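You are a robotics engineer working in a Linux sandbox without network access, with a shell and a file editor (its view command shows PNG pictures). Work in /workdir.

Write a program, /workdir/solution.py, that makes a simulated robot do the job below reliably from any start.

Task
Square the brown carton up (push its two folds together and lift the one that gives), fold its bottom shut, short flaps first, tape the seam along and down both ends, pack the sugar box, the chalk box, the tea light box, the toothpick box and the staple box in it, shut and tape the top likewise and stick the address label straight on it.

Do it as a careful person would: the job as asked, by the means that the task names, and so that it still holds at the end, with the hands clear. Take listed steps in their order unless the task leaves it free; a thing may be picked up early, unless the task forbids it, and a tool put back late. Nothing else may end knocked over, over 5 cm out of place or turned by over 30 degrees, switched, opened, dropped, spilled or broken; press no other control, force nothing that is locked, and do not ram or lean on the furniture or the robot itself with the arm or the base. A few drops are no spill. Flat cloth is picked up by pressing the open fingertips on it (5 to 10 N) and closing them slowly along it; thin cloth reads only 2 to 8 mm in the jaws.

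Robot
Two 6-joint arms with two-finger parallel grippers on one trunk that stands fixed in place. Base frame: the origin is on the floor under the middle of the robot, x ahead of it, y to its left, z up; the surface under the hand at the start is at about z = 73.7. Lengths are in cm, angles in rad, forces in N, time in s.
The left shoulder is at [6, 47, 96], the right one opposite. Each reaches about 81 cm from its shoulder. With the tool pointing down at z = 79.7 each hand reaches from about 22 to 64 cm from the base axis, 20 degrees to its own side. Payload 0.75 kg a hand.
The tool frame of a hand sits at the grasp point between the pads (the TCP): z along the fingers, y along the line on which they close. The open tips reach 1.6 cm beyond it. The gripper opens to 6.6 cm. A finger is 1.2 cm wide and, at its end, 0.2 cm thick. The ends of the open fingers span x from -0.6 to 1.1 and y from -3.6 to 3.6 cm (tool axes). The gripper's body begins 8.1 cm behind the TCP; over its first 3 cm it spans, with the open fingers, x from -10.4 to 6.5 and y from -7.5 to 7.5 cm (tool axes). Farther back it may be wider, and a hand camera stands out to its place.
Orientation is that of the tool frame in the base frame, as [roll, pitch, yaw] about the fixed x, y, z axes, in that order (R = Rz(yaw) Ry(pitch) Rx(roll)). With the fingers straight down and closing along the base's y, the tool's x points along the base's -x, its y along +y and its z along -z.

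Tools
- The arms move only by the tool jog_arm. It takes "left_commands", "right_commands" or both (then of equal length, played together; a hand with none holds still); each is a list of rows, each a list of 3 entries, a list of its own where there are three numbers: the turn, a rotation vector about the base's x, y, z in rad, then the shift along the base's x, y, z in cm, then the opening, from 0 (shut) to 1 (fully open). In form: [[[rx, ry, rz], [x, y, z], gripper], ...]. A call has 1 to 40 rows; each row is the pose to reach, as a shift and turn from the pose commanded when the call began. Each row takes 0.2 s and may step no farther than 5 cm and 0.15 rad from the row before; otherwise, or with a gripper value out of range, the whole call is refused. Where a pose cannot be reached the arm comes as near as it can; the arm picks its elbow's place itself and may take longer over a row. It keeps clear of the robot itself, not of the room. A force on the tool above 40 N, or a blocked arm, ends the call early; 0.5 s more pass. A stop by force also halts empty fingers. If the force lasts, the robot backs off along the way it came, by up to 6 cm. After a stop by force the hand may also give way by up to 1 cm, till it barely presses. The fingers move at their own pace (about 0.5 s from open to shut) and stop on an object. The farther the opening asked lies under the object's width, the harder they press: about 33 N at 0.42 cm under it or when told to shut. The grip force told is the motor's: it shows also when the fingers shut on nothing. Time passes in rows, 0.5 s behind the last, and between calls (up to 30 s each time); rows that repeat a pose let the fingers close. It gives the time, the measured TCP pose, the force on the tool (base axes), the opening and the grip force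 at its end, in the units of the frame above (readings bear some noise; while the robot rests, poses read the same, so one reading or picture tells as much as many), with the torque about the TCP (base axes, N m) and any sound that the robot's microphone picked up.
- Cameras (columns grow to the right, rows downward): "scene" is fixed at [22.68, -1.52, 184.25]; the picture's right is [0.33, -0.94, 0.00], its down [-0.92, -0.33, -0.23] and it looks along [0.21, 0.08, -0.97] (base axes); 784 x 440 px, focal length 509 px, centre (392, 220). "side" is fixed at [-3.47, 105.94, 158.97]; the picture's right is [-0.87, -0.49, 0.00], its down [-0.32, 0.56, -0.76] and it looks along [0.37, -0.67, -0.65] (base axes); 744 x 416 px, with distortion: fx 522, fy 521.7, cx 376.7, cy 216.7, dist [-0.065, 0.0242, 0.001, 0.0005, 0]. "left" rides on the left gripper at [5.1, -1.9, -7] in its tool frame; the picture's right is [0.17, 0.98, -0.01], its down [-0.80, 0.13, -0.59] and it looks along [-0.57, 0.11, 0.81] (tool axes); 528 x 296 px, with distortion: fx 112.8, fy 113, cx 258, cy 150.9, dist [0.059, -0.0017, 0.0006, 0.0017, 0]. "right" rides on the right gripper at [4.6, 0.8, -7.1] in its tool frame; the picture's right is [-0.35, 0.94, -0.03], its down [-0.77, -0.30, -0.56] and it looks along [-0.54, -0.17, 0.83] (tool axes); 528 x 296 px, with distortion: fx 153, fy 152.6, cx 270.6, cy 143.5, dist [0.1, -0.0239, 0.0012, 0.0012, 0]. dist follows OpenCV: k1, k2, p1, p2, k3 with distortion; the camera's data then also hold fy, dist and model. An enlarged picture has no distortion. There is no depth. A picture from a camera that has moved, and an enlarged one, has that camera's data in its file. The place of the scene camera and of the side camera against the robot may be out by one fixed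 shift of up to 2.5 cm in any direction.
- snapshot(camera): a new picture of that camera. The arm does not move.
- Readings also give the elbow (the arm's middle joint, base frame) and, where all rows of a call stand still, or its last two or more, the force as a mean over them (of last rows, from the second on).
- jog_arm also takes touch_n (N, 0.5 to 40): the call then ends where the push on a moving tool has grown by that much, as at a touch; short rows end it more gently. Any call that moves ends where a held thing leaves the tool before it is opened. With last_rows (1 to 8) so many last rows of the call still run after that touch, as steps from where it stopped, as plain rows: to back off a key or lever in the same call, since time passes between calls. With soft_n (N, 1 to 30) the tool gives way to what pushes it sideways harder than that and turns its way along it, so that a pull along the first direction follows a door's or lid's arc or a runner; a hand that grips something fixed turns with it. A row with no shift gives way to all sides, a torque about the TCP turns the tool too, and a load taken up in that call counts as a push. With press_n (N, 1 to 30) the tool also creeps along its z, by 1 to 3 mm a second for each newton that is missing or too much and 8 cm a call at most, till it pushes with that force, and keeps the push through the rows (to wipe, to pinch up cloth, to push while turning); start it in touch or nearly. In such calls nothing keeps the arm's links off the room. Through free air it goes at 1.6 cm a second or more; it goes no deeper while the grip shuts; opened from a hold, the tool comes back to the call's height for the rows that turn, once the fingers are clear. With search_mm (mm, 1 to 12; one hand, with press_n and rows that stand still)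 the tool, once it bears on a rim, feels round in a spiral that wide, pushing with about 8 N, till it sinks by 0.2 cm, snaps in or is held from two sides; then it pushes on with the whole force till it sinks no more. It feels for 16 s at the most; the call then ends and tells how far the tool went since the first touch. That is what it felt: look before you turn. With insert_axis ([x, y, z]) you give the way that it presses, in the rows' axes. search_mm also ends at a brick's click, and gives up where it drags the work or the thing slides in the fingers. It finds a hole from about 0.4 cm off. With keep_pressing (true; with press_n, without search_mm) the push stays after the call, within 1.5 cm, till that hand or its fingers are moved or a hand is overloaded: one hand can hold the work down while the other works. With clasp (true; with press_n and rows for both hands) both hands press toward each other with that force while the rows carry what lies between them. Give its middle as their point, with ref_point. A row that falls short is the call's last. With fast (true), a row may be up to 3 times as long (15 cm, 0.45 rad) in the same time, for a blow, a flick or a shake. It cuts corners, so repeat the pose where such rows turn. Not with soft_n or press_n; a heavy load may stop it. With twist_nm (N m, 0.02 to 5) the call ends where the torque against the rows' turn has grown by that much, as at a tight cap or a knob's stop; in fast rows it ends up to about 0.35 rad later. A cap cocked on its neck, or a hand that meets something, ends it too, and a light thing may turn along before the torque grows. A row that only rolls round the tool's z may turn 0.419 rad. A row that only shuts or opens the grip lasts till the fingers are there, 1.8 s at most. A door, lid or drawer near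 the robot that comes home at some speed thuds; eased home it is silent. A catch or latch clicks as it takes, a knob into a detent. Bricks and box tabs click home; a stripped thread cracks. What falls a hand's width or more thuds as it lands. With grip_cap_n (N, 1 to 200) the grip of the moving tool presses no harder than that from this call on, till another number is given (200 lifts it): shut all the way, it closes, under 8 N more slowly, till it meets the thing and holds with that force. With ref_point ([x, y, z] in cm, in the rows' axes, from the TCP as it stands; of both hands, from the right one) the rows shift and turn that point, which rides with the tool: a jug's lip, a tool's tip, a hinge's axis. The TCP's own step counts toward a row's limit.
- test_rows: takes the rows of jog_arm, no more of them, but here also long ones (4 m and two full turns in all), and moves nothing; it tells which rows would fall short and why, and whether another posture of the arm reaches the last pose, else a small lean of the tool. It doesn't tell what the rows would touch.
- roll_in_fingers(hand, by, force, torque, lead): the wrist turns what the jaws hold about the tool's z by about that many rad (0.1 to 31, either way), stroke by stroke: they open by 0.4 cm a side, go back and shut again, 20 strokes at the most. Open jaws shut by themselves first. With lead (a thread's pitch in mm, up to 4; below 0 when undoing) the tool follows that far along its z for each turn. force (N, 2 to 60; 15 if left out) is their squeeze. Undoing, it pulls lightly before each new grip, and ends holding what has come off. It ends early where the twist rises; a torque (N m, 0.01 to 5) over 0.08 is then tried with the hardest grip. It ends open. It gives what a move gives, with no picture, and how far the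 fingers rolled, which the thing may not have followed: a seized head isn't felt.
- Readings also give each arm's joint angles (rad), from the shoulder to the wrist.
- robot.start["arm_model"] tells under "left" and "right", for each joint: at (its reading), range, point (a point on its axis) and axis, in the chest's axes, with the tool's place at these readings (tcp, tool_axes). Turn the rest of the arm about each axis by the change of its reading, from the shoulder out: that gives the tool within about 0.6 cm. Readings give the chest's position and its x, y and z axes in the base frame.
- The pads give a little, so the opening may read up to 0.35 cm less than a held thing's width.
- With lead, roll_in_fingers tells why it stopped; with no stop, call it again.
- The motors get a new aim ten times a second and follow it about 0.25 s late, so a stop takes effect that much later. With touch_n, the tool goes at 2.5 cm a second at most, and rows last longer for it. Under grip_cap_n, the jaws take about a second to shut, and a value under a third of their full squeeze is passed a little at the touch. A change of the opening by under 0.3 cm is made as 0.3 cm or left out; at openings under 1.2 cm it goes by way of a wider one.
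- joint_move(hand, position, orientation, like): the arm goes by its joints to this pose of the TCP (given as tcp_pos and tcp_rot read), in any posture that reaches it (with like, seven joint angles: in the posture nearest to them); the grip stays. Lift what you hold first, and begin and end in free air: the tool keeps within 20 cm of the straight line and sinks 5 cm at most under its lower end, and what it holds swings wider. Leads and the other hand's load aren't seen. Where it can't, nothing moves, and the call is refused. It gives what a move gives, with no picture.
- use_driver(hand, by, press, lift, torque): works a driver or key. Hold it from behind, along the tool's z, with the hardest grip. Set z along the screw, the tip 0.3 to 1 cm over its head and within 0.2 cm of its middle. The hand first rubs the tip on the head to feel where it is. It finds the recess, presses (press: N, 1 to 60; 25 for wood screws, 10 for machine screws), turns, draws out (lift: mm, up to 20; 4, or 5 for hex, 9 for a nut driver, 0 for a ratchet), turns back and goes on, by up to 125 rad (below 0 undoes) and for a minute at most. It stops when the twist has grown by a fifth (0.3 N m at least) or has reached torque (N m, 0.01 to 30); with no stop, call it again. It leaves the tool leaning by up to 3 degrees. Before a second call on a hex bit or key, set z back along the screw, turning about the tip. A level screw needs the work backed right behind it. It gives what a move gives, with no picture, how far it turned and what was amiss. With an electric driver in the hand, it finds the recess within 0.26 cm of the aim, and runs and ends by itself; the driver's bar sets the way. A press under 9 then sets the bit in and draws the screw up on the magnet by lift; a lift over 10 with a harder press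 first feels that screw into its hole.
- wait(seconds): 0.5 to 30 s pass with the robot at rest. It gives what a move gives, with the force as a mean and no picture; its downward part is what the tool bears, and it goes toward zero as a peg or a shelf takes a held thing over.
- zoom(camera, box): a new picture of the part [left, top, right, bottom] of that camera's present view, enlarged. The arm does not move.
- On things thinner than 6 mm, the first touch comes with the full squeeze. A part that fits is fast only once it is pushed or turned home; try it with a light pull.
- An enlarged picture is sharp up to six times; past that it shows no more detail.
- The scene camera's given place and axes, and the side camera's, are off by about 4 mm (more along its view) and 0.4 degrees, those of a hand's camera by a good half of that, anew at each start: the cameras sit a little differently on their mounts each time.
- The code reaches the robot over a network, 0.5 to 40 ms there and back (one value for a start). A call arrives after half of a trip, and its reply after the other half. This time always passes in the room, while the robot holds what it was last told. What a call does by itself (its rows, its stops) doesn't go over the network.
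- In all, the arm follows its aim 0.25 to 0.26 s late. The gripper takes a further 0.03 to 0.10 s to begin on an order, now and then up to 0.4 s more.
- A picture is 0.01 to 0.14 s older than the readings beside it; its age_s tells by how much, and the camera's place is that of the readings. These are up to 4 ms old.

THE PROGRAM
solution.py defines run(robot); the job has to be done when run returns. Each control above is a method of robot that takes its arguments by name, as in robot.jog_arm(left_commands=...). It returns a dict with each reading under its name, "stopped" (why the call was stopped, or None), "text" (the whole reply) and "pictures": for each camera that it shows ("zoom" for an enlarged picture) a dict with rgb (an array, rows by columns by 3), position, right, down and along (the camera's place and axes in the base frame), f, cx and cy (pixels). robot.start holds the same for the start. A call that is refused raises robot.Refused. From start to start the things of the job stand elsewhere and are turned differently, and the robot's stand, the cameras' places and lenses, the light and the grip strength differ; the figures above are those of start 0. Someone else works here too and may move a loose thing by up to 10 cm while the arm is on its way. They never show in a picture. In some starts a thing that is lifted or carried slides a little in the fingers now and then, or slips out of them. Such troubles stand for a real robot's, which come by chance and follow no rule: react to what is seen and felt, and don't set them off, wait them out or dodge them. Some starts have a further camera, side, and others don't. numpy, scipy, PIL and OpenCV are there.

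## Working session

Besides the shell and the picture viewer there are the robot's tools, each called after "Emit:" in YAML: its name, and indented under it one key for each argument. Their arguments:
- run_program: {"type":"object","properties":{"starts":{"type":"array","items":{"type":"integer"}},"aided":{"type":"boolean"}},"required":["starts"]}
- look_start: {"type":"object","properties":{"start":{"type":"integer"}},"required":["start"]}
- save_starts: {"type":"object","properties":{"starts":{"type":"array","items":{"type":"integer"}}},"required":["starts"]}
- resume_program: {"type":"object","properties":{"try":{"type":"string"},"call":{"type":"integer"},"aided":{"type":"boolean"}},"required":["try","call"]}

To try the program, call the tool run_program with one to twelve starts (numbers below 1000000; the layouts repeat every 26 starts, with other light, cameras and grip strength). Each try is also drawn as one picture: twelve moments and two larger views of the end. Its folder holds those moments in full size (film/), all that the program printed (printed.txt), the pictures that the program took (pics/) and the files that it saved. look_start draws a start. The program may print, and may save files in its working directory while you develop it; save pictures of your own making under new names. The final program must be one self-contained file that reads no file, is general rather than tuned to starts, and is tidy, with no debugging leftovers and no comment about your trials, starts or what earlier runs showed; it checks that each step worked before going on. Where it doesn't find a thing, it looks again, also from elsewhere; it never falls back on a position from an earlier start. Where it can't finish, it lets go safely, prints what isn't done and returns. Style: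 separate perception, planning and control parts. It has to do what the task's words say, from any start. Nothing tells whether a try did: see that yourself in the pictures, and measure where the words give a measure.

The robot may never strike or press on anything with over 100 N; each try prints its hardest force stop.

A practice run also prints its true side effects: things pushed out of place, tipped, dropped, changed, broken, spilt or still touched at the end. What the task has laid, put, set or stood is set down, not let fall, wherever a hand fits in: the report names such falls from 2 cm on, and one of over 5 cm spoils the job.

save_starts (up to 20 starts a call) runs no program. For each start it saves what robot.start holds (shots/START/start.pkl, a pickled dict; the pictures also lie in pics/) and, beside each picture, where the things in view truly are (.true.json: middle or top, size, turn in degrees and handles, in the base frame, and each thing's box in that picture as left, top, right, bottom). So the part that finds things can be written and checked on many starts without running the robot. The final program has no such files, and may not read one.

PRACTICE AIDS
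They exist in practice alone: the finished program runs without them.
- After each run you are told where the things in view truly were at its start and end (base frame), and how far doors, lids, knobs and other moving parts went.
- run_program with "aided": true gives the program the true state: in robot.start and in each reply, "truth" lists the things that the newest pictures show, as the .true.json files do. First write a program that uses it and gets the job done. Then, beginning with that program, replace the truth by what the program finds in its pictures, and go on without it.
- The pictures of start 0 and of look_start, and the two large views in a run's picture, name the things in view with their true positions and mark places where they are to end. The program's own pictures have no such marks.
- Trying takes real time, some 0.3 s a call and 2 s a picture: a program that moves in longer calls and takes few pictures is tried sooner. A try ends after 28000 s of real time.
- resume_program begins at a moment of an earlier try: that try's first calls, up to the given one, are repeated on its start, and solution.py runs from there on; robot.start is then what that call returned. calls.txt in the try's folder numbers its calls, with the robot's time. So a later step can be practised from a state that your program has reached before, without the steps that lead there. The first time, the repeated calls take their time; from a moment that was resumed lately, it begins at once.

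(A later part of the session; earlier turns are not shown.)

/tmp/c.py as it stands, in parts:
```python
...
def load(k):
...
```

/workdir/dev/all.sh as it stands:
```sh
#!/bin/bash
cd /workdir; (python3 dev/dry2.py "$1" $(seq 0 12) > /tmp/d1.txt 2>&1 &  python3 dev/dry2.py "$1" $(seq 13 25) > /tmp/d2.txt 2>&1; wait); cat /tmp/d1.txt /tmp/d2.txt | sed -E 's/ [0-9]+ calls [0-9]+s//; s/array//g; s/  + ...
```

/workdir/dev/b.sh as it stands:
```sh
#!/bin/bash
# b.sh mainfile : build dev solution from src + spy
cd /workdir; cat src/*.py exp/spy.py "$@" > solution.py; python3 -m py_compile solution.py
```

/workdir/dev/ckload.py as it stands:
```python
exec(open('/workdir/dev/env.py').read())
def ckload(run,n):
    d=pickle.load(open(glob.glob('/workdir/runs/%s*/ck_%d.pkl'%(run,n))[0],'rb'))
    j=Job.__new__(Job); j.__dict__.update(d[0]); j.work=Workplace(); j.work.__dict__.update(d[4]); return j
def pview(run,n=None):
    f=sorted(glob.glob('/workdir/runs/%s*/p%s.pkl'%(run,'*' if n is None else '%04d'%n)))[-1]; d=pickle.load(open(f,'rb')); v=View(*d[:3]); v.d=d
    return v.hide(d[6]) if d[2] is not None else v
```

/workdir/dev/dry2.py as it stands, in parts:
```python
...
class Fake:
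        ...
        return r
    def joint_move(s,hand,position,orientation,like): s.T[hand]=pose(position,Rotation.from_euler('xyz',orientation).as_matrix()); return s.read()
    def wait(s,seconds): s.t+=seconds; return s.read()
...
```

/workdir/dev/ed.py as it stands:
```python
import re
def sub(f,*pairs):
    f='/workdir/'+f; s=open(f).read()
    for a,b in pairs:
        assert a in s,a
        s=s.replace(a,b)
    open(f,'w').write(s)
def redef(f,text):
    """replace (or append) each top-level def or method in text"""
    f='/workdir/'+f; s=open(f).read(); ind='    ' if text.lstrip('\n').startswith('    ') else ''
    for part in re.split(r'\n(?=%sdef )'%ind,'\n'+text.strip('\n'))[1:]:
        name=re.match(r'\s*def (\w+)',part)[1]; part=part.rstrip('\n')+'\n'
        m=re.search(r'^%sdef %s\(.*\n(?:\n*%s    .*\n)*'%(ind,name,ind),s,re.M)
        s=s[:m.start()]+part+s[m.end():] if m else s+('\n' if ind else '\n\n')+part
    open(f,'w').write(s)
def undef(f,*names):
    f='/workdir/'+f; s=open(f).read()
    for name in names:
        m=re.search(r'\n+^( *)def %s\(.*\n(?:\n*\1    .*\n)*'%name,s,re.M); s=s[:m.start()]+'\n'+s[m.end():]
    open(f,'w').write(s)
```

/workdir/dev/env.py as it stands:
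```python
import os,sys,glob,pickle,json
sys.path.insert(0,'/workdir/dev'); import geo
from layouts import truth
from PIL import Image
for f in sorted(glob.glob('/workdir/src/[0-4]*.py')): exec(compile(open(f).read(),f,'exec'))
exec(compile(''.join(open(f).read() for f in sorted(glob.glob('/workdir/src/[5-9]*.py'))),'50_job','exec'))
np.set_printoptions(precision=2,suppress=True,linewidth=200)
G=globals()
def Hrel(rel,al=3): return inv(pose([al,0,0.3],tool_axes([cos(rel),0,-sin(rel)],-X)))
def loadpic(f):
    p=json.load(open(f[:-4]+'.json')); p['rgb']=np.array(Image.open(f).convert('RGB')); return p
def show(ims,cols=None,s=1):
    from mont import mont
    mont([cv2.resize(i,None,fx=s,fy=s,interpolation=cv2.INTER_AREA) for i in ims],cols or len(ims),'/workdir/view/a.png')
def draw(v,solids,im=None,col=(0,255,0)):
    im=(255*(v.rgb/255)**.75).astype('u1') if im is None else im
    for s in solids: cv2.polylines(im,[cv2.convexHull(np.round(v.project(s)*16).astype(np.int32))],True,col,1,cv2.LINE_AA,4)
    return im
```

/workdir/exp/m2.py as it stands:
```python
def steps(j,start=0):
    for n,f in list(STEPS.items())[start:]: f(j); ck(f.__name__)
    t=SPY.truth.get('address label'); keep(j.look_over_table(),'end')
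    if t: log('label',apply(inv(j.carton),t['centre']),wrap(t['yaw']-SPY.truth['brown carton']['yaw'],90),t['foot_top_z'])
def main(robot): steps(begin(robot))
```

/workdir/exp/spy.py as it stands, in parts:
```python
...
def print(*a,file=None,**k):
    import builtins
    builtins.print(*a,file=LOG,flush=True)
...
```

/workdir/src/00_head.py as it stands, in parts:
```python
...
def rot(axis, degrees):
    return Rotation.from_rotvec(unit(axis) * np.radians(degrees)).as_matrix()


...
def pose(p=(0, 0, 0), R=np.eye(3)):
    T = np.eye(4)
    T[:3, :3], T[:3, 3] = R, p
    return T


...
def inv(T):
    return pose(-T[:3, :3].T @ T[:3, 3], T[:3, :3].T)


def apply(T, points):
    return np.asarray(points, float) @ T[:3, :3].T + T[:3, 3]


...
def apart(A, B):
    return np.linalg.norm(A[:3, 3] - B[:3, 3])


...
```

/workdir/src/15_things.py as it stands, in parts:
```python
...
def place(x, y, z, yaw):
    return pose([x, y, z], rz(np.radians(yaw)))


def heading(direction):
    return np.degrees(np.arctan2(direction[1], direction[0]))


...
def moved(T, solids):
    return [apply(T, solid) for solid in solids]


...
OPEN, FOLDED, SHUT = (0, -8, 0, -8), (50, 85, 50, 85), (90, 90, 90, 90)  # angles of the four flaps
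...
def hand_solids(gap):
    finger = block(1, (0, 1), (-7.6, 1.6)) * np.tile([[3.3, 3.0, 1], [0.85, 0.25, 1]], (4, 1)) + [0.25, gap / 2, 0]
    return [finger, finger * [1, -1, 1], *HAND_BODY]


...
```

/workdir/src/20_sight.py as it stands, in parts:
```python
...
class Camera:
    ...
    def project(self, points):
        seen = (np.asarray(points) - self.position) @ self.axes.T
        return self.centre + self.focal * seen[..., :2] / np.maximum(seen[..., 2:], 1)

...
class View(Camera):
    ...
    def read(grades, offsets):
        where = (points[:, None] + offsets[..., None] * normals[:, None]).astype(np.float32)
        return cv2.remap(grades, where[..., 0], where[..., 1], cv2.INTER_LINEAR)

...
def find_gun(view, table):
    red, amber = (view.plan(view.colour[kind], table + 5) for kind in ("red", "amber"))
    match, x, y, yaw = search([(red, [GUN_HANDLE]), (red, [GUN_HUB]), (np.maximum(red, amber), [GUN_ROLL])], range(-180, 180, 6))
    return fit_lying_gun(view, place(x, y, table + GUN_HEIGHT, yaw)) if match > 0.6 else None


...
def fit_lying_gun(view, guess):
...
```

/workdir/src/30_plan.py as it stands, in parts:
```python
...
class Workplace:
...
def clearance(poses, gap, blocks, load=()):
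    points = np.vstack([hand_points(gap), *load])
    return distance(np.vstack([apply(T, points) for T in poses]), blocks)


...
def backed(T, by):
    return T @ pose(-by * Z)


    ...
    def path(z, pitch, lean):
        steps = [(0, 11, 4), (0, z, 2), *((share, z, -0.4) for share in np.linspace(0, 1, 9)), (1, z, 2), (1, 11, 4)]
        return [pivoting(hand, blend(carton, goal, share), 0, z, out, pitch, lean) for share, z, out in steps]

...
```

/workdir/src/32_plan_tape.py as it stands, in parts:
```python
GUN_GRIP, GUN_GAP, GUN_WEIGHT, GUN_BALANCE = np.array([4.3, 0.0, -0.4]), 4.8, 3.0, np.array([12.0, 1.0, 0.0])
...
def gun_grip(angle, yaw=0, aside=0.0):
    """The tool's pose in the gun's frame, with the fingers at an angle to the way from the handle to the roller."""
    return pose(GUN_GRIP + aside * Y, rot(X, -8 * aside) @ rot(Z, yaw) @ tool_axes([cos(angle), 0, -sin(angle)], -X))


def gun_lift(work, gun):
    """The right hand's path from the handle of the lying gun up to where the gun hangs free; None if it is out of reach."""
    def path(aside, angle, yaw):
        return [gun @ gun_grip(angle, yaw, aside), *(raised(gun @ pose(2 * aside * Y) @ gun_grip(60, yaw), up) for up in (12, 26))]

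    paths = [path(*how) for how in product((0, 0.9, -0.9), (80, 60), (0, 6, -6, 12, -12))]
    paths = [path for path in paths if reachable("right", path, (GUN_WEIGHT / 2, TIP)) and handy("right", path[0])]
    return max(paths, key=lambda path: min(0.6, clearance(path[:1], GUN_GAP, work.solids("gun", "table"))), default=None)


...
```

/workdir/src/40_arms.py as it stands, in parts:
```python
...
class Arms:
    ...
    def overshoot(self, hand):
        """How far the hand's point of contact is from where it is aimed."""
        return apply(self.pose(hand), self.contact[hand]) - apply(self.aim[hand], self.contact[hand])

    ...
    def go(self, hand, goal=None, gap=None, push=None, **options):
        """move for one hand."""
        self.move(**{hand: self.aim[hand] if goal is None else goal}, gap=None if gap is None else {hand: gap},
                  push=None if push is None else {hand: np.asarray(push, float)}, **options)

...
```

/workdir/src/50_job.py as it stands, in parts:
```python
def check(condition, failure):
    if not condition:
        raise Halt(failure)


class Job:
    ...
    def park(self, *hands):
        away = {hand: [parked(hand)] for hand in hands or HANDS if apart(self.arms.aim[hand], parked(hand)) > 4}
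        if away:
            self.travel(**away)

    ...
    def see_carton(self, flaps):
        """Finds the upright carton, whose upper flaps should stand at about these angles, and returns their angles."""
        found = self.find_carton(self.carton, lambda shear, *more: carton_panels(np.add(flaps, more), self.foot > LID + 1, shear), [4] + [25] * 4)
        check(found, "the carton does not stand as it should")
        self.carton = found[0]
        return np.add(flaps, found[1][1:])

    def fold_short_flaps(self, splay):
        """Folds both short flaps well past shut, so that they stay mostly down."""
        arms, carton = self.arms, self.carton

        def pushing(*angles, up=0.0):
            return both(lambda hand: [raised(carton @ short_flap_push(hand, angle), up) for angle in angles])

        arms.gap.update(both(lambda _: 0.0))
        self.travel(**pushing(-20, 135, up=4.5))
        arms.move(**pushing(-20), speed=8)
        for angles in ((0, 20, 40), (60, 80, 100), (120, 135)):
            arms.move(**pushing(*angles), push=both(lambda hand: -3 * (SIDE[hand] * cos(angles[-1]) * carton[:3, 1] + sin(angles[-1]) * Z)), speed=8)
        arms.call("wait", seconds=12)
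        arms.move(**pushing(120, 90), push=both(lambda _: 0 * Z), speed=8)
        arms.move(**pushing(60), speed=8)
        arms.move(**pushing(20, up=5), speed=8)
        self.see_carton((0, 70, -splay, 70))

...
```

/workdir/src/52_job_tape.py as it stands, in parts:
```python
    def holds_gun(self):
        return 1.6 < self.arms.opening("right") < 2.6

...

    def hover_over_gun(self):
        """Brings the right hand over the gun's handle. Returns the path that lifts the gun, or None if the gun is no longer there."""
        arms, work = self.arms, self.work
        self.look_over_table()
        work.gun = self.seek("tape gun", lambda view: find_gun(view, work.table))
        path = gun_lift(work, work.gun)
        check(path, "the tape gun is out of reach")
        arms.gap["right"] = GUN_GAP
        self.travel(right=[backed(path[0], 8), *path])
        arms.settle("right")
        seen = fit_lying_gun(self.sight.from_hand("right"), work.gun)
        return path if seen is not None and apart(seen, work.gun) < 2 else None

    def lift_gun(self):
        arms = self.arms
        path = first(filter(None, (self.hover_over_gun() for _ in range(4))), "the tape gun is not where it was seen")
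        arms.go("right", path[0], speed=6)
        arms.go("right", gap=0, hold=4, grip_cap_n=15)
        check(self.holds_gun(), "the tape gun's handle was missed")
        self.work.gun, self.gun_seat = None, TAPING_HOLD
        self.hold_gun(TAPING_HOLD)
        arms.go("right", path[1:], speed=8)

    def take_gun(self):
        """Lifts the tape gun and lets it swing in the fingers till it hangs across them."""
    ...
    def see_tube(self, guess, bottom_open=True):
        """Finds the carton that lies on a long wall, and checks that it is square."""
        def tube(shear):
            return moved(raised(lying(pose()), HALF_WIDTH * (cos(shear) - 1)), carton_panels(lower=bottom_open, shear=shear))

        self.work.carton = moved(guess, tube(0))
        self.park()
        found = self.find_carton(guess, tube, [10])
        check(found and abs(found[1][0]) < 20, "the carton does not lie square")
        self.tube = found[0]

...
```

```bash
cd /workdir && grep -n -B12 -A12 "slipped out" runs/109_start19/log.txt | sed -E 's/\[ +/[/g; s/ +\]/]/g; s/\. / /g; s/  +/ /g; s/\|.*//; s/^[0-9]+.//' | cut -c1-200; dev/b.sh exp/m2.py; dev/all.sh 'whole(j)' 2>&1 | tail -20 | cut -c1-200
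```

```text
#173 r [43.2 -18 83.2] e [0 -0.1 -0.1] F [-1 0 2] o 4.8 
#175 r [45.8 -16.4 78.9] e [1.1 0.8 3.4] F [-13 -9 35] o 4.8 
#176 r [45.7 -15.1 79.] e [1 2.1 3.6] F [-4 0 30] o 1.8 
#177 r [44.9 -19 101.6] e [-0.1 -0.6 -0.1] F [0 0 -3] o 0.0 
#178 r [42.2 -32 106.8] e [-0.1 -0.1 0.1] F [5 3 3] o 0.0 
#179 r [43.5 -31.3 116.] e [0.1 0.1 0.2] F [4 3 1] o 0.0 
#180 r [43.1 -31.4 122.6] e [-0.1 0 0.3] F [-3 -2 1] o 0.0 
#181 r [43.1 -31.4 122.6] e [-0.1 0 0.3] F [-4 -2 1] o 0.0 
#182 l [31 4.9 102.8] e [0 0.2 -0.2] F [-1 0 1] o 6.6 r [61.8 -16.9 114.2] e [0.1 0 0.7] F [-5 -2 -1] o 0.0 
#183 l [30.8 4.8 95.] e [-0.2 0.1 0.] F [0 0 6] o 6.6 
#184 l [30.5 4.6 92.7] e [-0.5 -0.1 0.1] F [-1 4 18] o 6.6 
#185 r [61.7 -21.1 92.4] e [-0 0.2 0.3] F [2 1 2] o 0.0 
Trying again: the tape gun has slipped out.
#187 l [30.7 4.5 92.9] e [-0.3 -0.2 0.3] F [-3 1 5] o 6.6 r [61.7 -21.1 92.4] e [-0.1 0.1 0.2] F [1 1 2] o 0.0 
#188 l [30.7 4.5 92.9] e [-0.4 -0.2 0.3] F [-2 1 4] o 6.6 
#189 l [29.6 8 98.1] e [0.1 0.1 -0.] F [0 -1 -3] o 6.6 
#190 r [61.7 -21.2 92.2] e [-0 0.1 0.] F [0 1 2] o 2.0 
#191 r [57.9 -24.4 95.2] e [0.1 -0.2 -0.] F [1 0 -4] o 2.0 
#192 l [10 76 106.] e [-0 -0 0.] F [0 0 -3] o 6.6 r [10.2 -76.2 106.1] e [0.2 -0.2 0.1] F [1 0 -3] o 2.0 
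#200 r [48.1 -23.2 85.4] e [3.5 -6.6 2.] F [-5 -2 1] o 4.8 
#201 r [44.6 -16.6 83.4] e [0 0.1 0.1] F [-4 -4 2] o 4.8 
#203 r [46 -16.8 75.6] e [-0 0 0.2] F [-4 -3 2] o 4.8 
#204 r [46.2 -16.7 75.6] e [0.2 0.1 0.1] F [-4 -4 1] o 2.3 
#205 r [46.5 -16.8 101.4] e [-0 0 -0.3] F [2 1 -8] o 2.2 
#206 r [42.3 -31.9 106.2] e [0 -0 -0.4] F [6 2 -3] o 2.2 
0 lift_gun/r/hit=0.3;1;2;3 overbend/l/jump#45=(([-1.37, 0.21, -0.02]), ([-0.82, 0.24, -0.58])) upend/r/jump#53=(([-1.87, 0.21, 2.06]), ([-1.28, 0.21, 1.48]));4;5;6;7;8;9;10;11;12;13 lift_gun/r/hit=0.1
```

```bash
cd /workdir && ls runs/109_start19/p01[6-9]* runs/109_start19/p020* | xargs -n1 basename | tr '\n' ' '; cat > /tmp/a.py <<'E'
exec(open('/workdir/dev/ckload.py').read())
j=ckload('109_start19',sorted(int(f.split('_')[-1][:-4]) for f in glob.glob('/workdir/runs/109_start19/ck_*'))[2])
ims=[]
for p,ph in ((171,174),(198,202)):
    p=max(int(f[-8:-4]) for f in glob.glob('/workdir/runs/109_start19/p0*.pkl') if int(f[-8:-4])<ph)
    v=pview('109_start19',p); w=j.work; w.gun=find_gun(v,w.table); path=gun_lift(w,w.gun); t=v.d[3]
    print(p,w.gun[:3,3],heading(w.gun[:3,0]),t['red tape gun'],t['label feeder'],w.feeder[0].mean(0),heading(w.label[:3,0]),inv(w.gun)@path[0],[clearance(path[:1],GUN_GAP,s) for s in (w.feeder,w.carton)])
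    im=draw(v,moved(path[0],hand_solids(GUN_GAP))); im=draw(v,w.feeder,im,(255,255,0)); c=v.project(path[0][:3,3]).astype(int)
    ims.append(np.ascontiguousarray(im[c[1]-200:c[1]+200,c[0]-300:c[0]+300])); ims.append(cv2.resize(draw(pview('109_start19',ph),[]),(600,400)))
show(ims,2)
E
python3 /tmp/a.py
```

```text
p0161.pkl p0162.pkl p0168.pkl p0174.pkl p0186.pkl p0193.pkl p0199.pkl p0202.pkl 168 [ 40.   -15.77  77.38] -8.18078694667374 {'name': 'red tape gun', 'centre': [49.4, -16.0, 77.7], 'size': [30.7, 12.5, 5.8], 'yaw': -9.0, 'tilt': 0, 'foot_top_z': [74.8, 80.6], 'handles': [[39.9, -16.3, 77.7]]} {'name': 'label feeder', 'centre': [52.5, -33.9, 78.6], 'size': [12.0, 11.8, 7.5], 'yaw': -86.0, 'tilt': 0, 'foot_top_z': [74.8, 82.3]} [ 52.21 -33.44  78.23] 4.200372563399097 [[ 0.98 -0.1   0.17  4.3 ]
 [-0.12 -0.99  0.11 -0.9 ]
 [ 0.16 -0.12 -0.98 -0.4 ]
 [ 0.    0.    0.    1.  ]] [np.float64(4.640250609615325), np.float64(0.7668161397238782)]
199 [ 41.21 -16.68  77.38] -0.8613880203393002 {'name': 'red tape gun', 'centre': [50.5, -15.6, 77.7], 'size': [30.7, 12.5, 5.8], 'yaw': -1.0, 'tilt': 0, 'foot_top_z': [74.8, 80.6], 'handles': [[41.2, -17.2, 77.7]]} {'name': 'label feeder', 'centre': [52.5, -33.9, 78.6], 'size': [12.0, 11.8, 7.5], 'yaw': -86.0, 'tilt': 0, 'foot_top_z': [74.8, 82.3]} [ 52.21 -33.44  78.23] 4.200372563399097 [[ 0.98  0.    0.17  4.3 ]
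 [-0.02 -0.99  0.12 -0.9 ]
 [ 0.17 -0.13 -0.98 -0.4 ]
 [ 0.    0.    0.    1.  ]] [np.float64(2.4864122793524133), np.float64(1.1947696967972394)]
```

View /workdir/view/a.png

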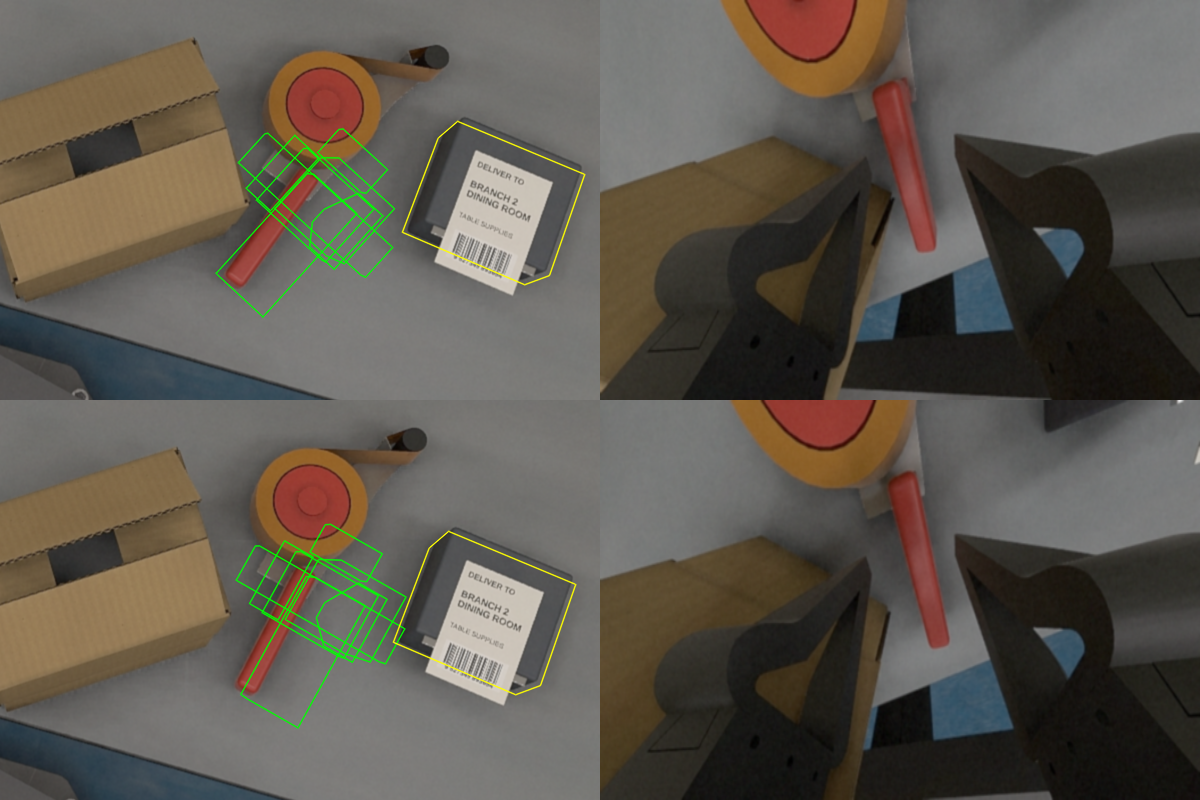

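```bash
cd /workdir && python3 - <<'E'
exec(open('dev/ed.py').read())
sub('src/32_plan_tape.py',('pose(GUN_GRIP + aside * Y, rot(X, -8 * aside)','pose(GUN_GRIP + 0.15 * aside * Y, rot(X, -7 * aside)'),('product((0, 0.9, -0.9), (80, 60)','product((0, 1, -1, 1.8, -1.8), (80, 60)'))
sub('src/52_job_tape.py',('''        return path if seen is not None and apart(seen, work.gun) < 2 else None
''','''        if seen is None or apart(seen, work.gun) > 2:
            return None
        path = [pose(apply(seen, GUN_GRIP) - apply(work.gun, GUN_GRIP)) @ T for T in path]
        arms.go("right", [backed(path[0], 6), backed(path[0], 1.8)], speed=6)
        if arms.overshoot("right")[2] < 1:
            return path
        arms.go("right", backed(path[0], 8))
        return None
'''),('''Brings the right hand over the gun's handle. Returns the path that lifts the gun, or None if the gun is no longer there.''','''Brings the right fingers down beside the gun's handle. Returns the path that lifts the gun, or None if it lies elsewhere.'''),
('''        arms.go("right", path[1:], speed=8)
''','''        arms.go("right", path[1:], speed=8)
        check(self.holds_gun(), "the tape gun has slipped out")
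'''))
E
sed -i 's/hover_over_gun/reach_for_gun/' src/52_job_tape.py
cat > /tmp/a.py <<'E'
exec(open('/workdir/dev/ckload.py').read())
for d in sorted(glob.glob('/workdir/runs/10*')):
    last=None
    for f in sorted(glob.glob(d+'/p0*.pkl')):
        n=int(f[-8:-4])
        if n<140: continue
        D=pickle.load(open(f,'rb'))
        if D[2] is not None: last=n; continue
        if abs(D[5]['right_opening']-4.8)<.2 and np.linalg.norm(np.subtract(D[0]['position'],D[5]['right_tcp_pos']))<12:
            r=d.split('/')[-1]; t=D[3]['red tape gun']; cks=glob.glob(d+'/ck_*')
            if not cks: continue
            table=ckload(r,int(cks[0].split('_')[-1][:-4])).work.table
            g=find_gun(pview(r,last),table); s=fit_lying_gun(pview(r,n),g); T=place(*t['handles'][0],t['yaw'])
            print(r,n,'scene',apply(inv(T)@g,GUN_GRIP)-GUN_GRIP,'hand-scene',(apply(inv(g)@s,GUN_GRIP)-GUN_GRIP)[:2],'%.0f'%heading((inv(g)@s)[:3,0]))
E
python3 /tmp/a.py; cat dev/all.sh; sed -n 1,200p dev/dry2.py | wc
```

```text
104_start18 650 scene [ 0.11 -0.17  0.12] hand-scene [ 0.76 -0.08] -3
106_start16 168 scene [ 0.3   0.41 -0.22] hand-scene [ 0.07 -0.1 ] -0
106_start16 446 scene [ 0.31  0.25 -0.22] hand-scene [-0.17 -0.02] 0
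106_start8 169 scene [ 0.71  0.36 -0.12] hand-scene [-0.14  0.14] 0
108_start8 165 scene [0.6  0.21 0.01] hand-scene [-0.22  0.38] 0
108_start8 485 scene [0.64 0.16 0.01] hand-scene [-0.14  0.31] 0
109_start10 173 scene [0.32 0.89 0.06] hand-scene [ 0.11 -0.18] -0
109_start19 174 scene [ 0.01  0.6  -0.32] hand-scene [ 0.18 -0.11] 0
109_start19 202 scene [-0.    0.53 -0.32] hand-scene [ 0.13 -0.06] 1
109_start3 210 scene [-0.37  0.61 -0.03] hand-scene [0.24 0.11] 1
109_start3 473 scene [-0.32  0.47 -0.03] hand-scene [0.23 0.17] 1
109_start8 171 scene [ 0.64  0.32 -0.08] hand-scene [-0.14  0.2 ] 0
#!/bin/bash
cd /workdir; (python3 dev/dry2.py "$1" $(seq 0 12) > /tmp/d1.txt 2>&1 &  python3 dev/dry2.py "$1" $(seq 13 25) > /tmp/d2.txt 2>&1; wait); cat /tmp/d1.txt /tmp/d2.txt | sed -E 's/ [0-9]+ calls [0-9]+s//; s/array//g; s/  +/ /g' | cut -c1-300 | tr '\n' ';'
     44     165    2908
```

```bash
cd /workdir && python3 - <<'E'
exec(open('dev/ed.py').read())
sub('src/52_job_tape.py',('pose(apply(seen, GUN_GRIP) - apply(work.gun, GUN_GRIP))','pose((apply(seen, GUN_GRIP) - apply(work.gun, GUN_GRIP)) / 2)'))
sub('src/50_job.py',('''        self.see_carton((0, 70, -splay, 70))''','''        check(min(self.see_carton((0, 70, -splay, 70))[1::2]) > 35, "a short flap did not stay down")'''),
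('''        self.park()
        self.see_carton(FOLDED)''','''        self.park()
        check(min(self.see_carton(FOLDED)[::2]) > 25, "a long flap did not stay down")'''))
E
dev/b.sh exp/m2.py; dev/all.sh 'whole(j)' 2>&1 | cut -c1-1500
```

```text
0 lift_gun/r/hit=0.3;1;2;3 overbend/l/jump#45=(([-1.37, 0.21, -0.02]), ([-0.82, 0.24, -0.58])) upend/r/jump#53=(([-1.87, 0.21, 2.06]), ([-1.28, 0.21, 1.48]));4;5;6;7;8;9;10;11;12;13 lift_gun/r/hit=-0.1;14;15;16;17;18;19;20 reach_for_gun/r/hit=0.3 lift_gun/r/hit=0.3;21 reach_for_gun/r/hit=-0.1 lift_gun/r/hit=-0.5;22;23;24;25;
```

Emit:
run_program:
  starts: [21,8,3,10,19,13]
  aided: true

```text
start 21: the program ran to its end; ended at 1193 s after 538 calls; force stops 1, the hardest at 54 N; side effects: branch carton front top is still touched; picture: runs/113_start21/film.png
truly, at the start (base frame, cm): sugar box middle [49.1, 11.1, 75.7], turned 82.0 degrees; brown carton inside top [45.0, -10.9, 81.7], turned -111.0 degrees; chalk box middle [58.6, 3.4, 75.0], turned -129.0 degrees; tea light box middle [44.2, 25.7, 75.6], turned 10.0 degrees; toothpick box middle [32.6, -6.5, 75.6], turned 31.0 degrees; staple box middle [53.4, 20.5, 75.2], turned -2.0 degrees; address label middle [36.5, -62.9, 81.4], turned -123.0 degrees; brown carton back bottom flap middle [35.4, -23.3, 75.0], turned to 0.0 degrees (shut 90.0, open 0.0); brown carton back wall middle [43.7, -26.5, 75.0], turned to 178.0 degrees (shut 90.0, open 0.0); brown carton left bottom flap middle [42.3, -6.6, 74.7], turned to 0.0 degrees (shut 90.0, open 0.0); brown carton front bottom flap middle [40.8, -9.3, 74.0], turned to 0.0 degrees (shut 90.0, open 0.0); brown carton left wall middle [50.2, -9.7, 74.7], turned to 2.0 degrees (shut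 90.0, open 0.0); brown carton back top flap middle [51.9, -29.7, 75.0], turned to 0.0 degrees (shut 90.0, open 0.0); red tape gun middle [38.6, -46.0, 76.8], turned 31.0 degrees; brown carton front top flap middle [57.4, -15.7, 74.0], turned to 0.0 degrees (shut 90.0, open 0.0); brown carton left top flap middle [58.1, -12.8, 74.7], turned to 0.0 degrees (shut 90.0, open 0.0)
truly, at the end (base frame, cm): brown carton middle [38.2, 5.7, 79.2], turned -34.0 degrees; sugar box middle [33.5, -1.6, 76.1], turned 55.0 degrees; brown carton inside top [33.9, -0.7, 74.8], turned -34.0 degrees; chalk box middle [33.9, -1.1, 79.0], turned -125.0 degrees; tea light box middle [38.8, -5.1, 76.3], turned -127.0 degrees; toothpick box middle [27.3, 3.1, 76.5], turned 57.0 degrees; staple box middle [35.2, 0.7, 81.4], turned -124.0 degrees; address label middle [36.5, -62.9, 81.4], turned -123.0 degrees; brown carton left top flap middle [28.6, 3.0, 84.1], turned to 89.0 degrees (shut 90.0, open 0.0); brown carton left wall middle [25.3, 5.0, 79.4], turned to 87.5 degrees (shut 90.0, open 0.0); brown carton front top flap middle [36.4, 2.7, 85.9], turned to 65.4 degrees (shut 90.0, open 0.0); brown carton back top flap middle [28.6, -10.1, 86.4], turned to -55.9 degrees (shut 90.0, open 0.0); brown carton right top flap middle [39.9, -4.9, 84.0], turned to 87.0 degrees (shut 90.0, open 0.0); brown carton left bottom flap middle [28.5, 3.1, 74.6], turned to 89.7 degrees (shut 90.0, open 0.0); brown carton back wall middle [30.2, -7.5, 79.2], turned to 92.5 degrees (shut 90.0, open 0.0); brown carton front bottom flap middle [36.0, 2.5, 74.2], turned to 90.0 degrees (shut 90.0, open 0.0)
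truly, parts that move: brown carton back bottom flap turns from 90 (shut) to 0 (open) degrees: 0 at the start, -0.6 to 90.3 on the way, 90 at the end; brown carton back wall turns from 90 (shut) to 0 (open) degrees: 178 at the start, 45 to 178 on the way, 92.5 at the end; brown carton left bottom flap turns from 90 (shut) to 0 (open) degrees: 0 at the start, -15.2 to 133.8 on the way, 89.7 at the end; brown carton front bottom flap turns from 90 (shut) to 0 (open) degrees: 0 at the start, 0 to 90.3 on the way, 90 at the end; brown carton left wall turns from 90 (shut) to 0 (open) degrees: 2 at the start, 2 to 135 on the way, 87.5 at the end; brown carton back top flap turns from 90 (shut) to 0 (open) degrees: 0 at the start, -95.4 to 19.1 on the way, -55.9 at the end; brown carton front top flap turns from 90 (shut) to 0 (open) degrees: 0 at the start, -12.8 to 67.1 on the way, 65.4 at the end; brown carton left top flap turns from 90 (shut) to 0 (open) degrees: 0 at the start, -13.2 to 134.9 on the way, 89 at the end

start 8: the program ran to its end; ended at 520 s after 246 calls; force stops 0; side effects: none; picture: runs/113_start8/film.png
truly, at the start (base frame, cm): brown carton middle [35.6, 12.9, 73.4], turned -95.0 degrees; sugar box middle [36.2, 35.0, 75.0], turned 71.0 degrees; brown carton inside top [31.1, 13.2, 81.0], turned -95.0 degrees; chalk box middle [64.1, 14.6, 74.3], turned -6.0 degrees; tea light box middle [54.4, 24.1, 74.9], turned -22.0 degrees; toothpick box middle [67.4, 27.3, 74.9], turned 80.0 degrees; staple box middle [48.9, 48.4, 74.5], turned 83.0 degrees; address label middle [35.0, -40.8, 80.7], turned -79.0 degrees; brown carton back bottom flap middle [25.5, -1.4, 74.3], turned to 0.0 degrees (shut 90.0, open 0.0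); brown carton back wall middle [34.4, -2.1, 74.3], turned to 178.0 degrees (shut 90.0, open 0.0); brown carton front bottom flap middle [26.7, 13.6, 73.4], turned to 0.0 degrees (shut 90.0, open 0.0); brown carton back top flap middle [43.3, -2.8, 74.3], turned to 0.0 degrees (shut 90.0, open 0.0); brown carton left bottom flap middle [27.3, 16.5, 74.0], turned to 0.0 degrees (shut 90.0, open 0.0); brown carton left wall middle [35.8, 15.9, 74.0], turned to 2.0 degrees (shut 90.0, open 0.0); brown carton front top flap middle [44.4, 12.2, 73.4], turned to 0.0 degrees (shut 90.0, open 0.0); brown carton left top flap middle [44.3, 15.2, 74.0], turned to 0.0 degrees (shut 90.0, open 0.0)
truly, at the end (base frame, cm): brown carton middle [30.2, -5.3, 85.8], turned -45.0 degrees; sugar box middle [38.9, 38.8, 75.0], turned 166.0 degrees; brown carton inside top [35.7, 0.1, 90.3], turned -45.0 degrees; chalk box middle [64.1, 14.6, 74.3], turned -6.0 degrees; tea light box middle [54.4, 24.1, 74.9], turned -22.0 degrees; toothpick box middle [67.4, 27.3, 74.9], turned 80.0 degrees; staple box middle [48.9, 48.4, 74.5], turned 83.0 degrees; address label middle [35.0, -40.8, 80.7], turned -79.0 degrees
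truly, parts that move: brown carton back bottom flap turns from 90 (shut) to 0 (open) degrees: 0 at the start, -1.5 to 90.3 on the way, 53.1 at the end; brown carton back wall turns from 90 (shut) to 0 (open) degrees: 178 at the start, 45 to 178 on the way, 92.5 at the end; brown carton front bottom flap turns from 90 (shut) to 0 (open) degrees: 0 at the start, -1.5 to 90.3 on the way, 53.2 at the end; brown carton back top flap turns from 90 (shut) to 0 (open) degrees: 0 at the start, 0 to 1.1 on the way, 0.6 at the end; brown carton left bottom flap turns from 90 (shut) to 0 (open) degrees: 0 at the start, -13.9 to 141.9 on the way, 88.8 at the end; brown carton left wall turns from 90 (shut) to 0 (open) degrees: 2 at the start, 2 to 135 on the way, 87.5 at the end; brown carton front top flap turns from 90 (shut) to 0 (open) degrees: 0 at the start, -0.3 to 1.2 on the way, 1.2 at the end; brown carton left top flap turns from 90 (shut) to 0 (open) degrees: 0 at the start, 0 to 0 on the way, 0 at the end

start 3: the program ran to its end; ended at 451 s after 203 calls; force stops 0; side effects: none; picture: runs/113_start3/film.png
truly, at the start (base frame, cm): brown carton middle [39.0, 9.3, 74.0], turned -56.0 degrees; sugar box middle [34.4, 45.6, 75.7], turned -15.0 degrees; brown carton inside top [35.3, 6.8, 81.7], turned -56.0 degrees; chalk box middle [34.4, 27.1, 75.0], turned -79.0 degrees; tea light box middle [50.9, 36.8, 75.6], turned -113.0 degrees; toothpick box middle [47.9, 48.5, 75.6], turned -28.0 degrees; staple box middle [62.4, 36.9, 75.2], turned -117.0 degrees; address label middle [58.9, -36.9, 81.4], turned -78.0 degrees; brown carton front bottom flap middle [31.6, 4.4, 74.0], turned to 0.0 degrees (shut 90.0, open 0.0); brown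 carton back bottom flap middle [40.0, -8.1, 75.0], turned to 0.0 degrees (shut 90.0, open 0.0); brown carton left bottom flap middle [30.3, 7.1, 74.7], turned to 0.0 degrees (shut 90.0, open 0.0); brown carton back wall middle [47.4, -3.1, 75.0], turned to 178.0 degrees (shut 90.0, open 0.0); brown carton left wall middle [37.3, 11.8, 74.7], turned to 2.0 degrees (shut 90.0, open 0.0); brown carton front top flap middle [46.4, 14.3, 74.0], turned to 0.0 degrees (shut 90.0, open 0.0); brown carton back top flap middle [54.7, 1.9, 75.0], turned to 0.0 degrees (shut 90.0, open 0.0); brown carton left top flap middle [44.3, 16.6, 74.7], turned to 0.0 degrees (shut 90.0, open 0.0)
truly, at the end (base frame, cm): brown carton middle [27.3, -4.9, 86.5], turned -31.0 degrees; sugar box middle [34.4, 45.6, 75.7], turned -15.0 degrees; brown carton inside top [31.2, 1.6, 91.0], turned -31.0 degrees; chalk box middle [37.5, 30.4, 75.0], turned -57.0 degrees; tea light box middle [50.9, 36.8, 75.6], turned -113.0 degrees; toothpick box middle [47.9, 48.5, 75.6], turned -28.0 degrees; staple box middle [62.4, 36.9, 75.2], turned -117.0 degrees; address label middle [58.9, -36.9, 81.4], turned -78.0 degrees; brown carton right bottom flap middle [40.9, -4.2, 95.0], turned to 6.3 degrees (shut 90.0, open 0.0); brown carton left bottom flap middle [24.7, 5.2, 94.3], turned to 35.5 degrees (shut 90.0, open 0.0); brown carton right wall middle [41.2, -4.5, 86.5], turned to 82.0 degrees (shut 90.0, open 0.0); brown carton left wall middle [23.0, 6.6, 86.5], turned to 82.0 degrees (shut 90.0, open 0.0); brown carton front bottom flap middle [27.2, -5.1, 95.4], turned to -2.7 degrees (shut 90.0, open 0.0); brown carton back bottom flap middle [36.9, 7.0, 95.4], turned to 0.9 degrees (shut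 90.0, open 0.0); brown carton back wall middle [36.9, 7.0, 86.5], turned to 98.0 degrees (shut 90.0, open 0.0); brown carton right top flap middle [41.2, -4.5, 78.0], turned to 0.0 degrees (shut 90.0, open 0.0)
truly, parts that move: brown carton front bottom flap turns from 90 (shut) to 0 (open) degrees: 0 at the start, -8.3 to 0 on the way, -2.7 at the end; brown carton back bottom flap turns from 90 (shut) to 0 (open) degrees: 0 at the start, -0.5 to 1.6 on the way, 0.9 at the end; brown carton left bottom flap turns from 90 (shut) to 0 (open) degrees: 0 at the start, -14.9 to 50.8 on the way, 35.5 at the end; brown carton back wall turns from 90 (shut) to 0 (open) degrees: 178 at the start, 45 to 178 on the way, 98 at the end; brown carton left wall turns from 90 (shut) to 0 (open) degrees: 2 at the start, 2 to 135 on the way, 82 at the end; brown carton front top flap turns from 90 (shut) to 0 (open) degrees: 0 at the start, 0 to 0.7 on the way, 0.7 at the end; brown carton back top flap turns from 90 (shut) to 0 (open) degrees: 0 at the start, 0 to 3.3 on the way, 1 at the end; brown carton left top flap turns from 90 (shut) to 0 (open) degrees: 0 at the start, 0 to 0 on the way, 0 at the end

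start 10: the program ran to its end; ended at 719 s after 338 calls; force stops 0; side effects: none; picture: runs/113_start10/film.png
truly, at the start (base frame, cm): sugar box middle [36.9, 30.0, 76.4], turned -107.0 degrees; brown carton inside top [43.5, 12.5, 82.4], turned -78.0 degrees; chalk box middle [58.0, 42.5, 75.7], turned -176.0 degrees; tea light box middle [46.8, 38.6, 76.3], turned -143.0 degrees; toothpick box middle [67.6, 36.5, 76.3], turned -102.0 degrees; staple box middle [66.6, 16.0, 75.9], turned 57.0 degrees; address label middle [47.5, -38.3, 82.1], turned -78.0 degrees; brown carton back bottom flap middle [42.3, -3.0, 75.7], turned to 0.0 degrees (shut 90.0, open 0.0); brown carton left bottom flap middle [38.9, 14.7, 75.4], turned to 0.0 degrees (shut 90.0, open 0.0); brown carton left wall middle [47.2, 16.4, 75.4], turned to 2.0 degrees (shut 90.0, open 0.0); brown carton front bottom flap middle [39.2, 11.6, 74.8], turned to 0.0 degrees (shut 90.0, open 0.0); brown carton back wall middle [51.0, -1.2, 75.7], turned to 178.0 degrees (shut 90.0, open 0.0); brown carton left top flap middle [55.5, 18.2, 75.4], turned to 0.0 degrees (shut 90.0, open 0.0); brown carton front top flap middle [56.5, 15.3, 74.8], turned to 0.0 degrees (shut 90.0, open 0.0); brown carton back top flap middle [59.7, 0.7, 75.7], turned to 0.0 degrees (shut 90.0, open 0.0)
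truly, at the end (base frame, cm): brown carton middle [48.9, -1.5, 85.4], turned -24.0 degrees; sugar box middle [34.9, 38.7, 76.4], turned 75.0 degrees; brown carton inside top [54.1, -8.7, 85.8], turned -24.0 degrees; chalk box middle [58.0, 42.5, 75.7], turned -176.0 degrees; tea light box middle [47.1, 42.3, 76.3], turned 114.0 degrees; toothpick box middle [67.6, 36.5, 76.3], turned -102.0 degrees; staple box middle [66.6, 16.0, 75.9], turned 57.0 degrees; address label middle [47.5, -38.3, 82.1], turned -78.0 degrees; brown carton front top flap middle [52.4, 6.7, 85.4], turned to -2.8 degrees (shut 90.0, open 0.0); brown carton front bottom flap middle [50.3, -7.7, 85.6], turned to 90.2 degrees (shut 90.0, open 0.0); brown carton left bottom flap middle [53.6, -8.7, 92.3], turned to 90.0 degrees (shut 90.0, open 0.0); brown carton back bottom flap middle [57.3, -10.9, 85.3], turned to 90.3 degrees (shut 90.0, open 0.0); brown carton left top flap middle [59.0, 3.2, 96.1], turned to 0.2 degrees (shut 90.0, open 0.0); brown carton left wall middle [55.5, -4.5, 96.1], turned to 87.4 degrees (shut 90.0, open 0.0); brown carton right top flap middle [59.8, 2.9, 74.9], turned to 1.3 degrees (shut 90.0, open 0.0); brown carton back wall middle [62.9, -7.9, 85.5], turned to 92.6 degrees (shut 90.0, open 0.0)
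truly, parts that move: brown carton back bottom flap turns from 90 (shut) to 0 (open) degrees: 0 at the start, -0.3 to 90.3 on the way, 90.3 at the end; brown carton left bottom flap turns from 90 (shut) to 0 (open) degrees: 0 at the start, -12.8 to 134.6 on the way, 90 at the end; brown carton left wall turns from 90 (shut) to 0 (open) degrees: 2 at the start, 2 to 135 on the way, 87.4 at the end; brown carton front bottom flap turns from 90 (shut) to 0 (open) degrees: 0 at the start, 0 to 90.3 on the way, 90.2 at the end; brown carton back wall turns from 90 (shut) to 0 (open) degrees: 178 at the start, 45 to 178 on the way, 92.6 at the end; brown carton left top flap turns from 90 (shut) to 0 (open) degrees: 0 at the start, 0 to 0.2 on the way, 0.2 at the end; brown carton front top flap turns from 90 (shut) to 0 (open) degrees: 0 at the start, -2.9 to 0.9 on the way, -2.8 at the end; brown carton back top flap turns from 90 (shut) to 0 (open) degrees: 0 at the start, 0 to 3.4 on the way, 3.4 at the end

start 19: the program ran to its end; ended at 428 s after 345 calls; force stops 0; side effects: none; picture: runs/113_start19/film.png
truly, at the start (base frame, cm): brown carton middle [40.2, 15.2, 75.0], turned -78.0 degrees; sugar box middle [34.8, 46.0, 76.6], turned 119.0 degrees; brown carton inside top [35.8, 14.2, 82.7], turned -78.0 degrees; chalk box middle [47.5, 35.4, 75.9], turned 5.0 degrees; tea light box middle [24.8, 46.2, 76.5], turned -142.0 degrees; toothpick box middle [22.1, 31.8, 76.5], turned -83.0 degrees; staple box middle [36.4, 29.0, 76.1], turned -114.0 degrees; address label middle [49.9, -34.1, 82.3], turned -86.0 degrees; brown carton back bottom flap middle [34.7, -1.3, 75.9], turned to 0.0 degrees (shut 90.0, open 0.0); brown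 carton front bottom flap middle [31.5, 13.3, 75.0], turned to 0.0 degrees (shut 90.0, open 0.0); brown carton left bottom flap middle [31.2, 16.3, 75.6], turned to 0.0 degrees (shut 90.0, open 0.0); brown carton back wall middle [43.4, 0.5, 75.9], turned to 178.0 degrees (shut 90.0, open 0.0); brown carton left wall middle [39.5, 18.1, 75.6], turned to 2.0 degrees (shut 90.0, open 0.0); brown carton back top flap middle [52.0, 2.4, 75.9], turned to 0.0 degrees (shut 90.0, open 0.0); brown carton front top flap middle [48.9, 17.1, 75.0], turned to 0.0 degrees (shut 90.0, open 0.0); brown carton left top flap middle [47.9, 19.9, 75.6], turned to 0.0 degrees (shut 90.0, open 0.0)
truly, at the end (base frame, cm): brown carton middle [43.9, 4.2, 75.0], turned -63.0 degrees; sugar box middle [34.8, 46.0, 76.6], turned 119.0 degrees; brown carton inside top [39.9, 2.1, 82.7], turned -63.0 degrees; chalk box middle [47.5, 35.4, 75.9], turned 5.0 degrees; tea light box middle [24.8, 46.2, 76.5], turned -142.0 degrees; toothpick box middle [22.1, 31.8, 76.5], turned -83.0 degrees; staple box middle [47.5, 44.2, 76.1], turned -3.0 degrees; address label middle [49.9, -34.1, 82.3], turned -86.0 degrees
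truly, parts that move: brown carton back bottom flap turns from 90 (shut) to 0 (open) degrees: 0 at the start, 0 to 0.4 on the way, 0.4 at the end; brown carton front bottom flap turns from 90 (shut) to 0 (open) degrees: 0 at the start, 0 to 0 on the way, 0 at the end; brown carton left bottom flap turns from 90 (shut) to 0 (open) degrees: 0 at the start, 0 to 0 on the way, 0 at the end; brown carton back wall turns from 90 (shut) to 0 (open) degrees: 178 at the start, 178 to 178 on the way, 178 at the end; brown carton left wall turns from 90 (shut) to 0 (open) degrees: 2 at the start, 2 to 2 on the way, 2 at the end; brown carton back top flap turns from 90 (shut) to 0 (open) degrees: 0 at the start, 0 to 0 on the way, 0 at the end; brown carton front top flap turns from 90 (shut) to 0 (open) degrees: 0 at the start, 0 to 0 on the way, 0 at the end; brown carton left top flap turns from 90 (shut) to 0 (open) degrees: 0 at the start, 0 to 0 on the way, 0 at the end

start 13: the program ran to its end; ended at 424 s after 343 calls; force stops 0; side effects: none; picture: runs/113_start13/film.png
truly, at the start (base frame, cm): brown carton middle [45.8, 6.3, 74.5], turned -92.0 degrees; sugar box middle [59.3, 35.3, 76.1], turned -153.0 degrees; brown carton inside top [41.4, 6.4, 82.1], turned -92.0 degrees; chalk box middle [45.0, 36.5, 75.4], turned -11.0 degrees; tea light box middle [64.6, 24.2, 76.0], turned -24.0 degrees; toothpick box middle [44.9, 26.9, 76.0], turned 89.0 degrees; staple box middle [40.8, 43.7, 75.6], turned -166.0 degrees; address label middle [42.9, -43.7, 81.8], turned -92.0 degrees; brown carton back bottom flap middle [36.3, -8.4, 75.4], turned to 0.0 degrees (shut 90.0, open 0.0); brown carton right bottom flap middle [36.6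, -11.4, 74.7], turned to -0.0 degrees (shut 90.0, open 0.0); brown carton front bottom flap middle [36.9, 6.6, 74.5], turned to 0.0 degrees (shut 90.0, open 0.0); brown carton left bottom flap middle [37.4, 9.6, 75.1], turned to 0.0 degrees (shut 90.0, open 0.0); brown carton left wall middle [45.9, 9.3, 75.1], turned to 2.0 degrees (shut 90.0, open 0.0); brown carton back wall middle [45.2, -8.7, 75.4], turned to 178.0 degrees (shut 90.0, open 0.0); brown carton right wall middle [45.1, -11.8, 74.7], turned to 2.0 degrees (shut 90.0, open 0.0); brown carton left top flap middle [54.4, 8.9, 75.1], turned to 0.0 degrees (shut 90.0, open 0.0)
truly, at the end (base frame, cm): brown carton middle [45.1, 4.5, 74.5], turned -89.0 degrees; sugar box middle [59.3, 35.3, 76.1], turned -153.0 degrees; brown carton inside top [40.6, 4.4, 82.1], turned -89.0 degrees; chalk box middle [45.0, 36.5, 75.4], turned -11.0 degrees; tea light box middle [64.6, 24.2, 76.0], turned -24.0 degrees; toothpick box middle [35.8, 29.0, 76.0], turned -153.0 degrees; staple box middle [40.8, 43.7, 75.6], turned -166.0 degrees; address label middle [42.9, -43.7, 81.8], turned -92.0 degrees
truly, parts that move: brown carton back bottom flap turns from 90 (shut) to 0 (open) degrees: 0 at the start, 0 to 0 on the way, 0 at the end; brown carton right bottom flap turns from 90 (shut) to 0 (open) degrees: -0 at the start, -0 to -0 on the way, -0 at the end; brown carton front bottom flap turns from 90 (shut) to 0 (open) degrees: 0 at the start, 0 to 0 on the way, 0 at the end; brown carton left bottom flap turns from 90 (shut) to 0 (open) degrees: 0 at the start, 0 to 0 on the way, 0 at the end; brown carton left wall turns from 90 (shut) to 0 (open) degrees: 2 at the start, 2 to 2 on the way, 2 at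 the end; brown carton back wall turns from 90 (shut) to 0 (open) degrees: 178 at the start, 178 to 178 on the way, 178 at the end; brown carton right wall turns from 90 (shut) to 0 (open) degrees: 2 at the start, 2 to 2 on the way, 2 at the end; brown carton left top flap turns from 90 (shut) to 0 (open) degrees: 0 at the start, 0 to 0 on the way, 0 at the end
```

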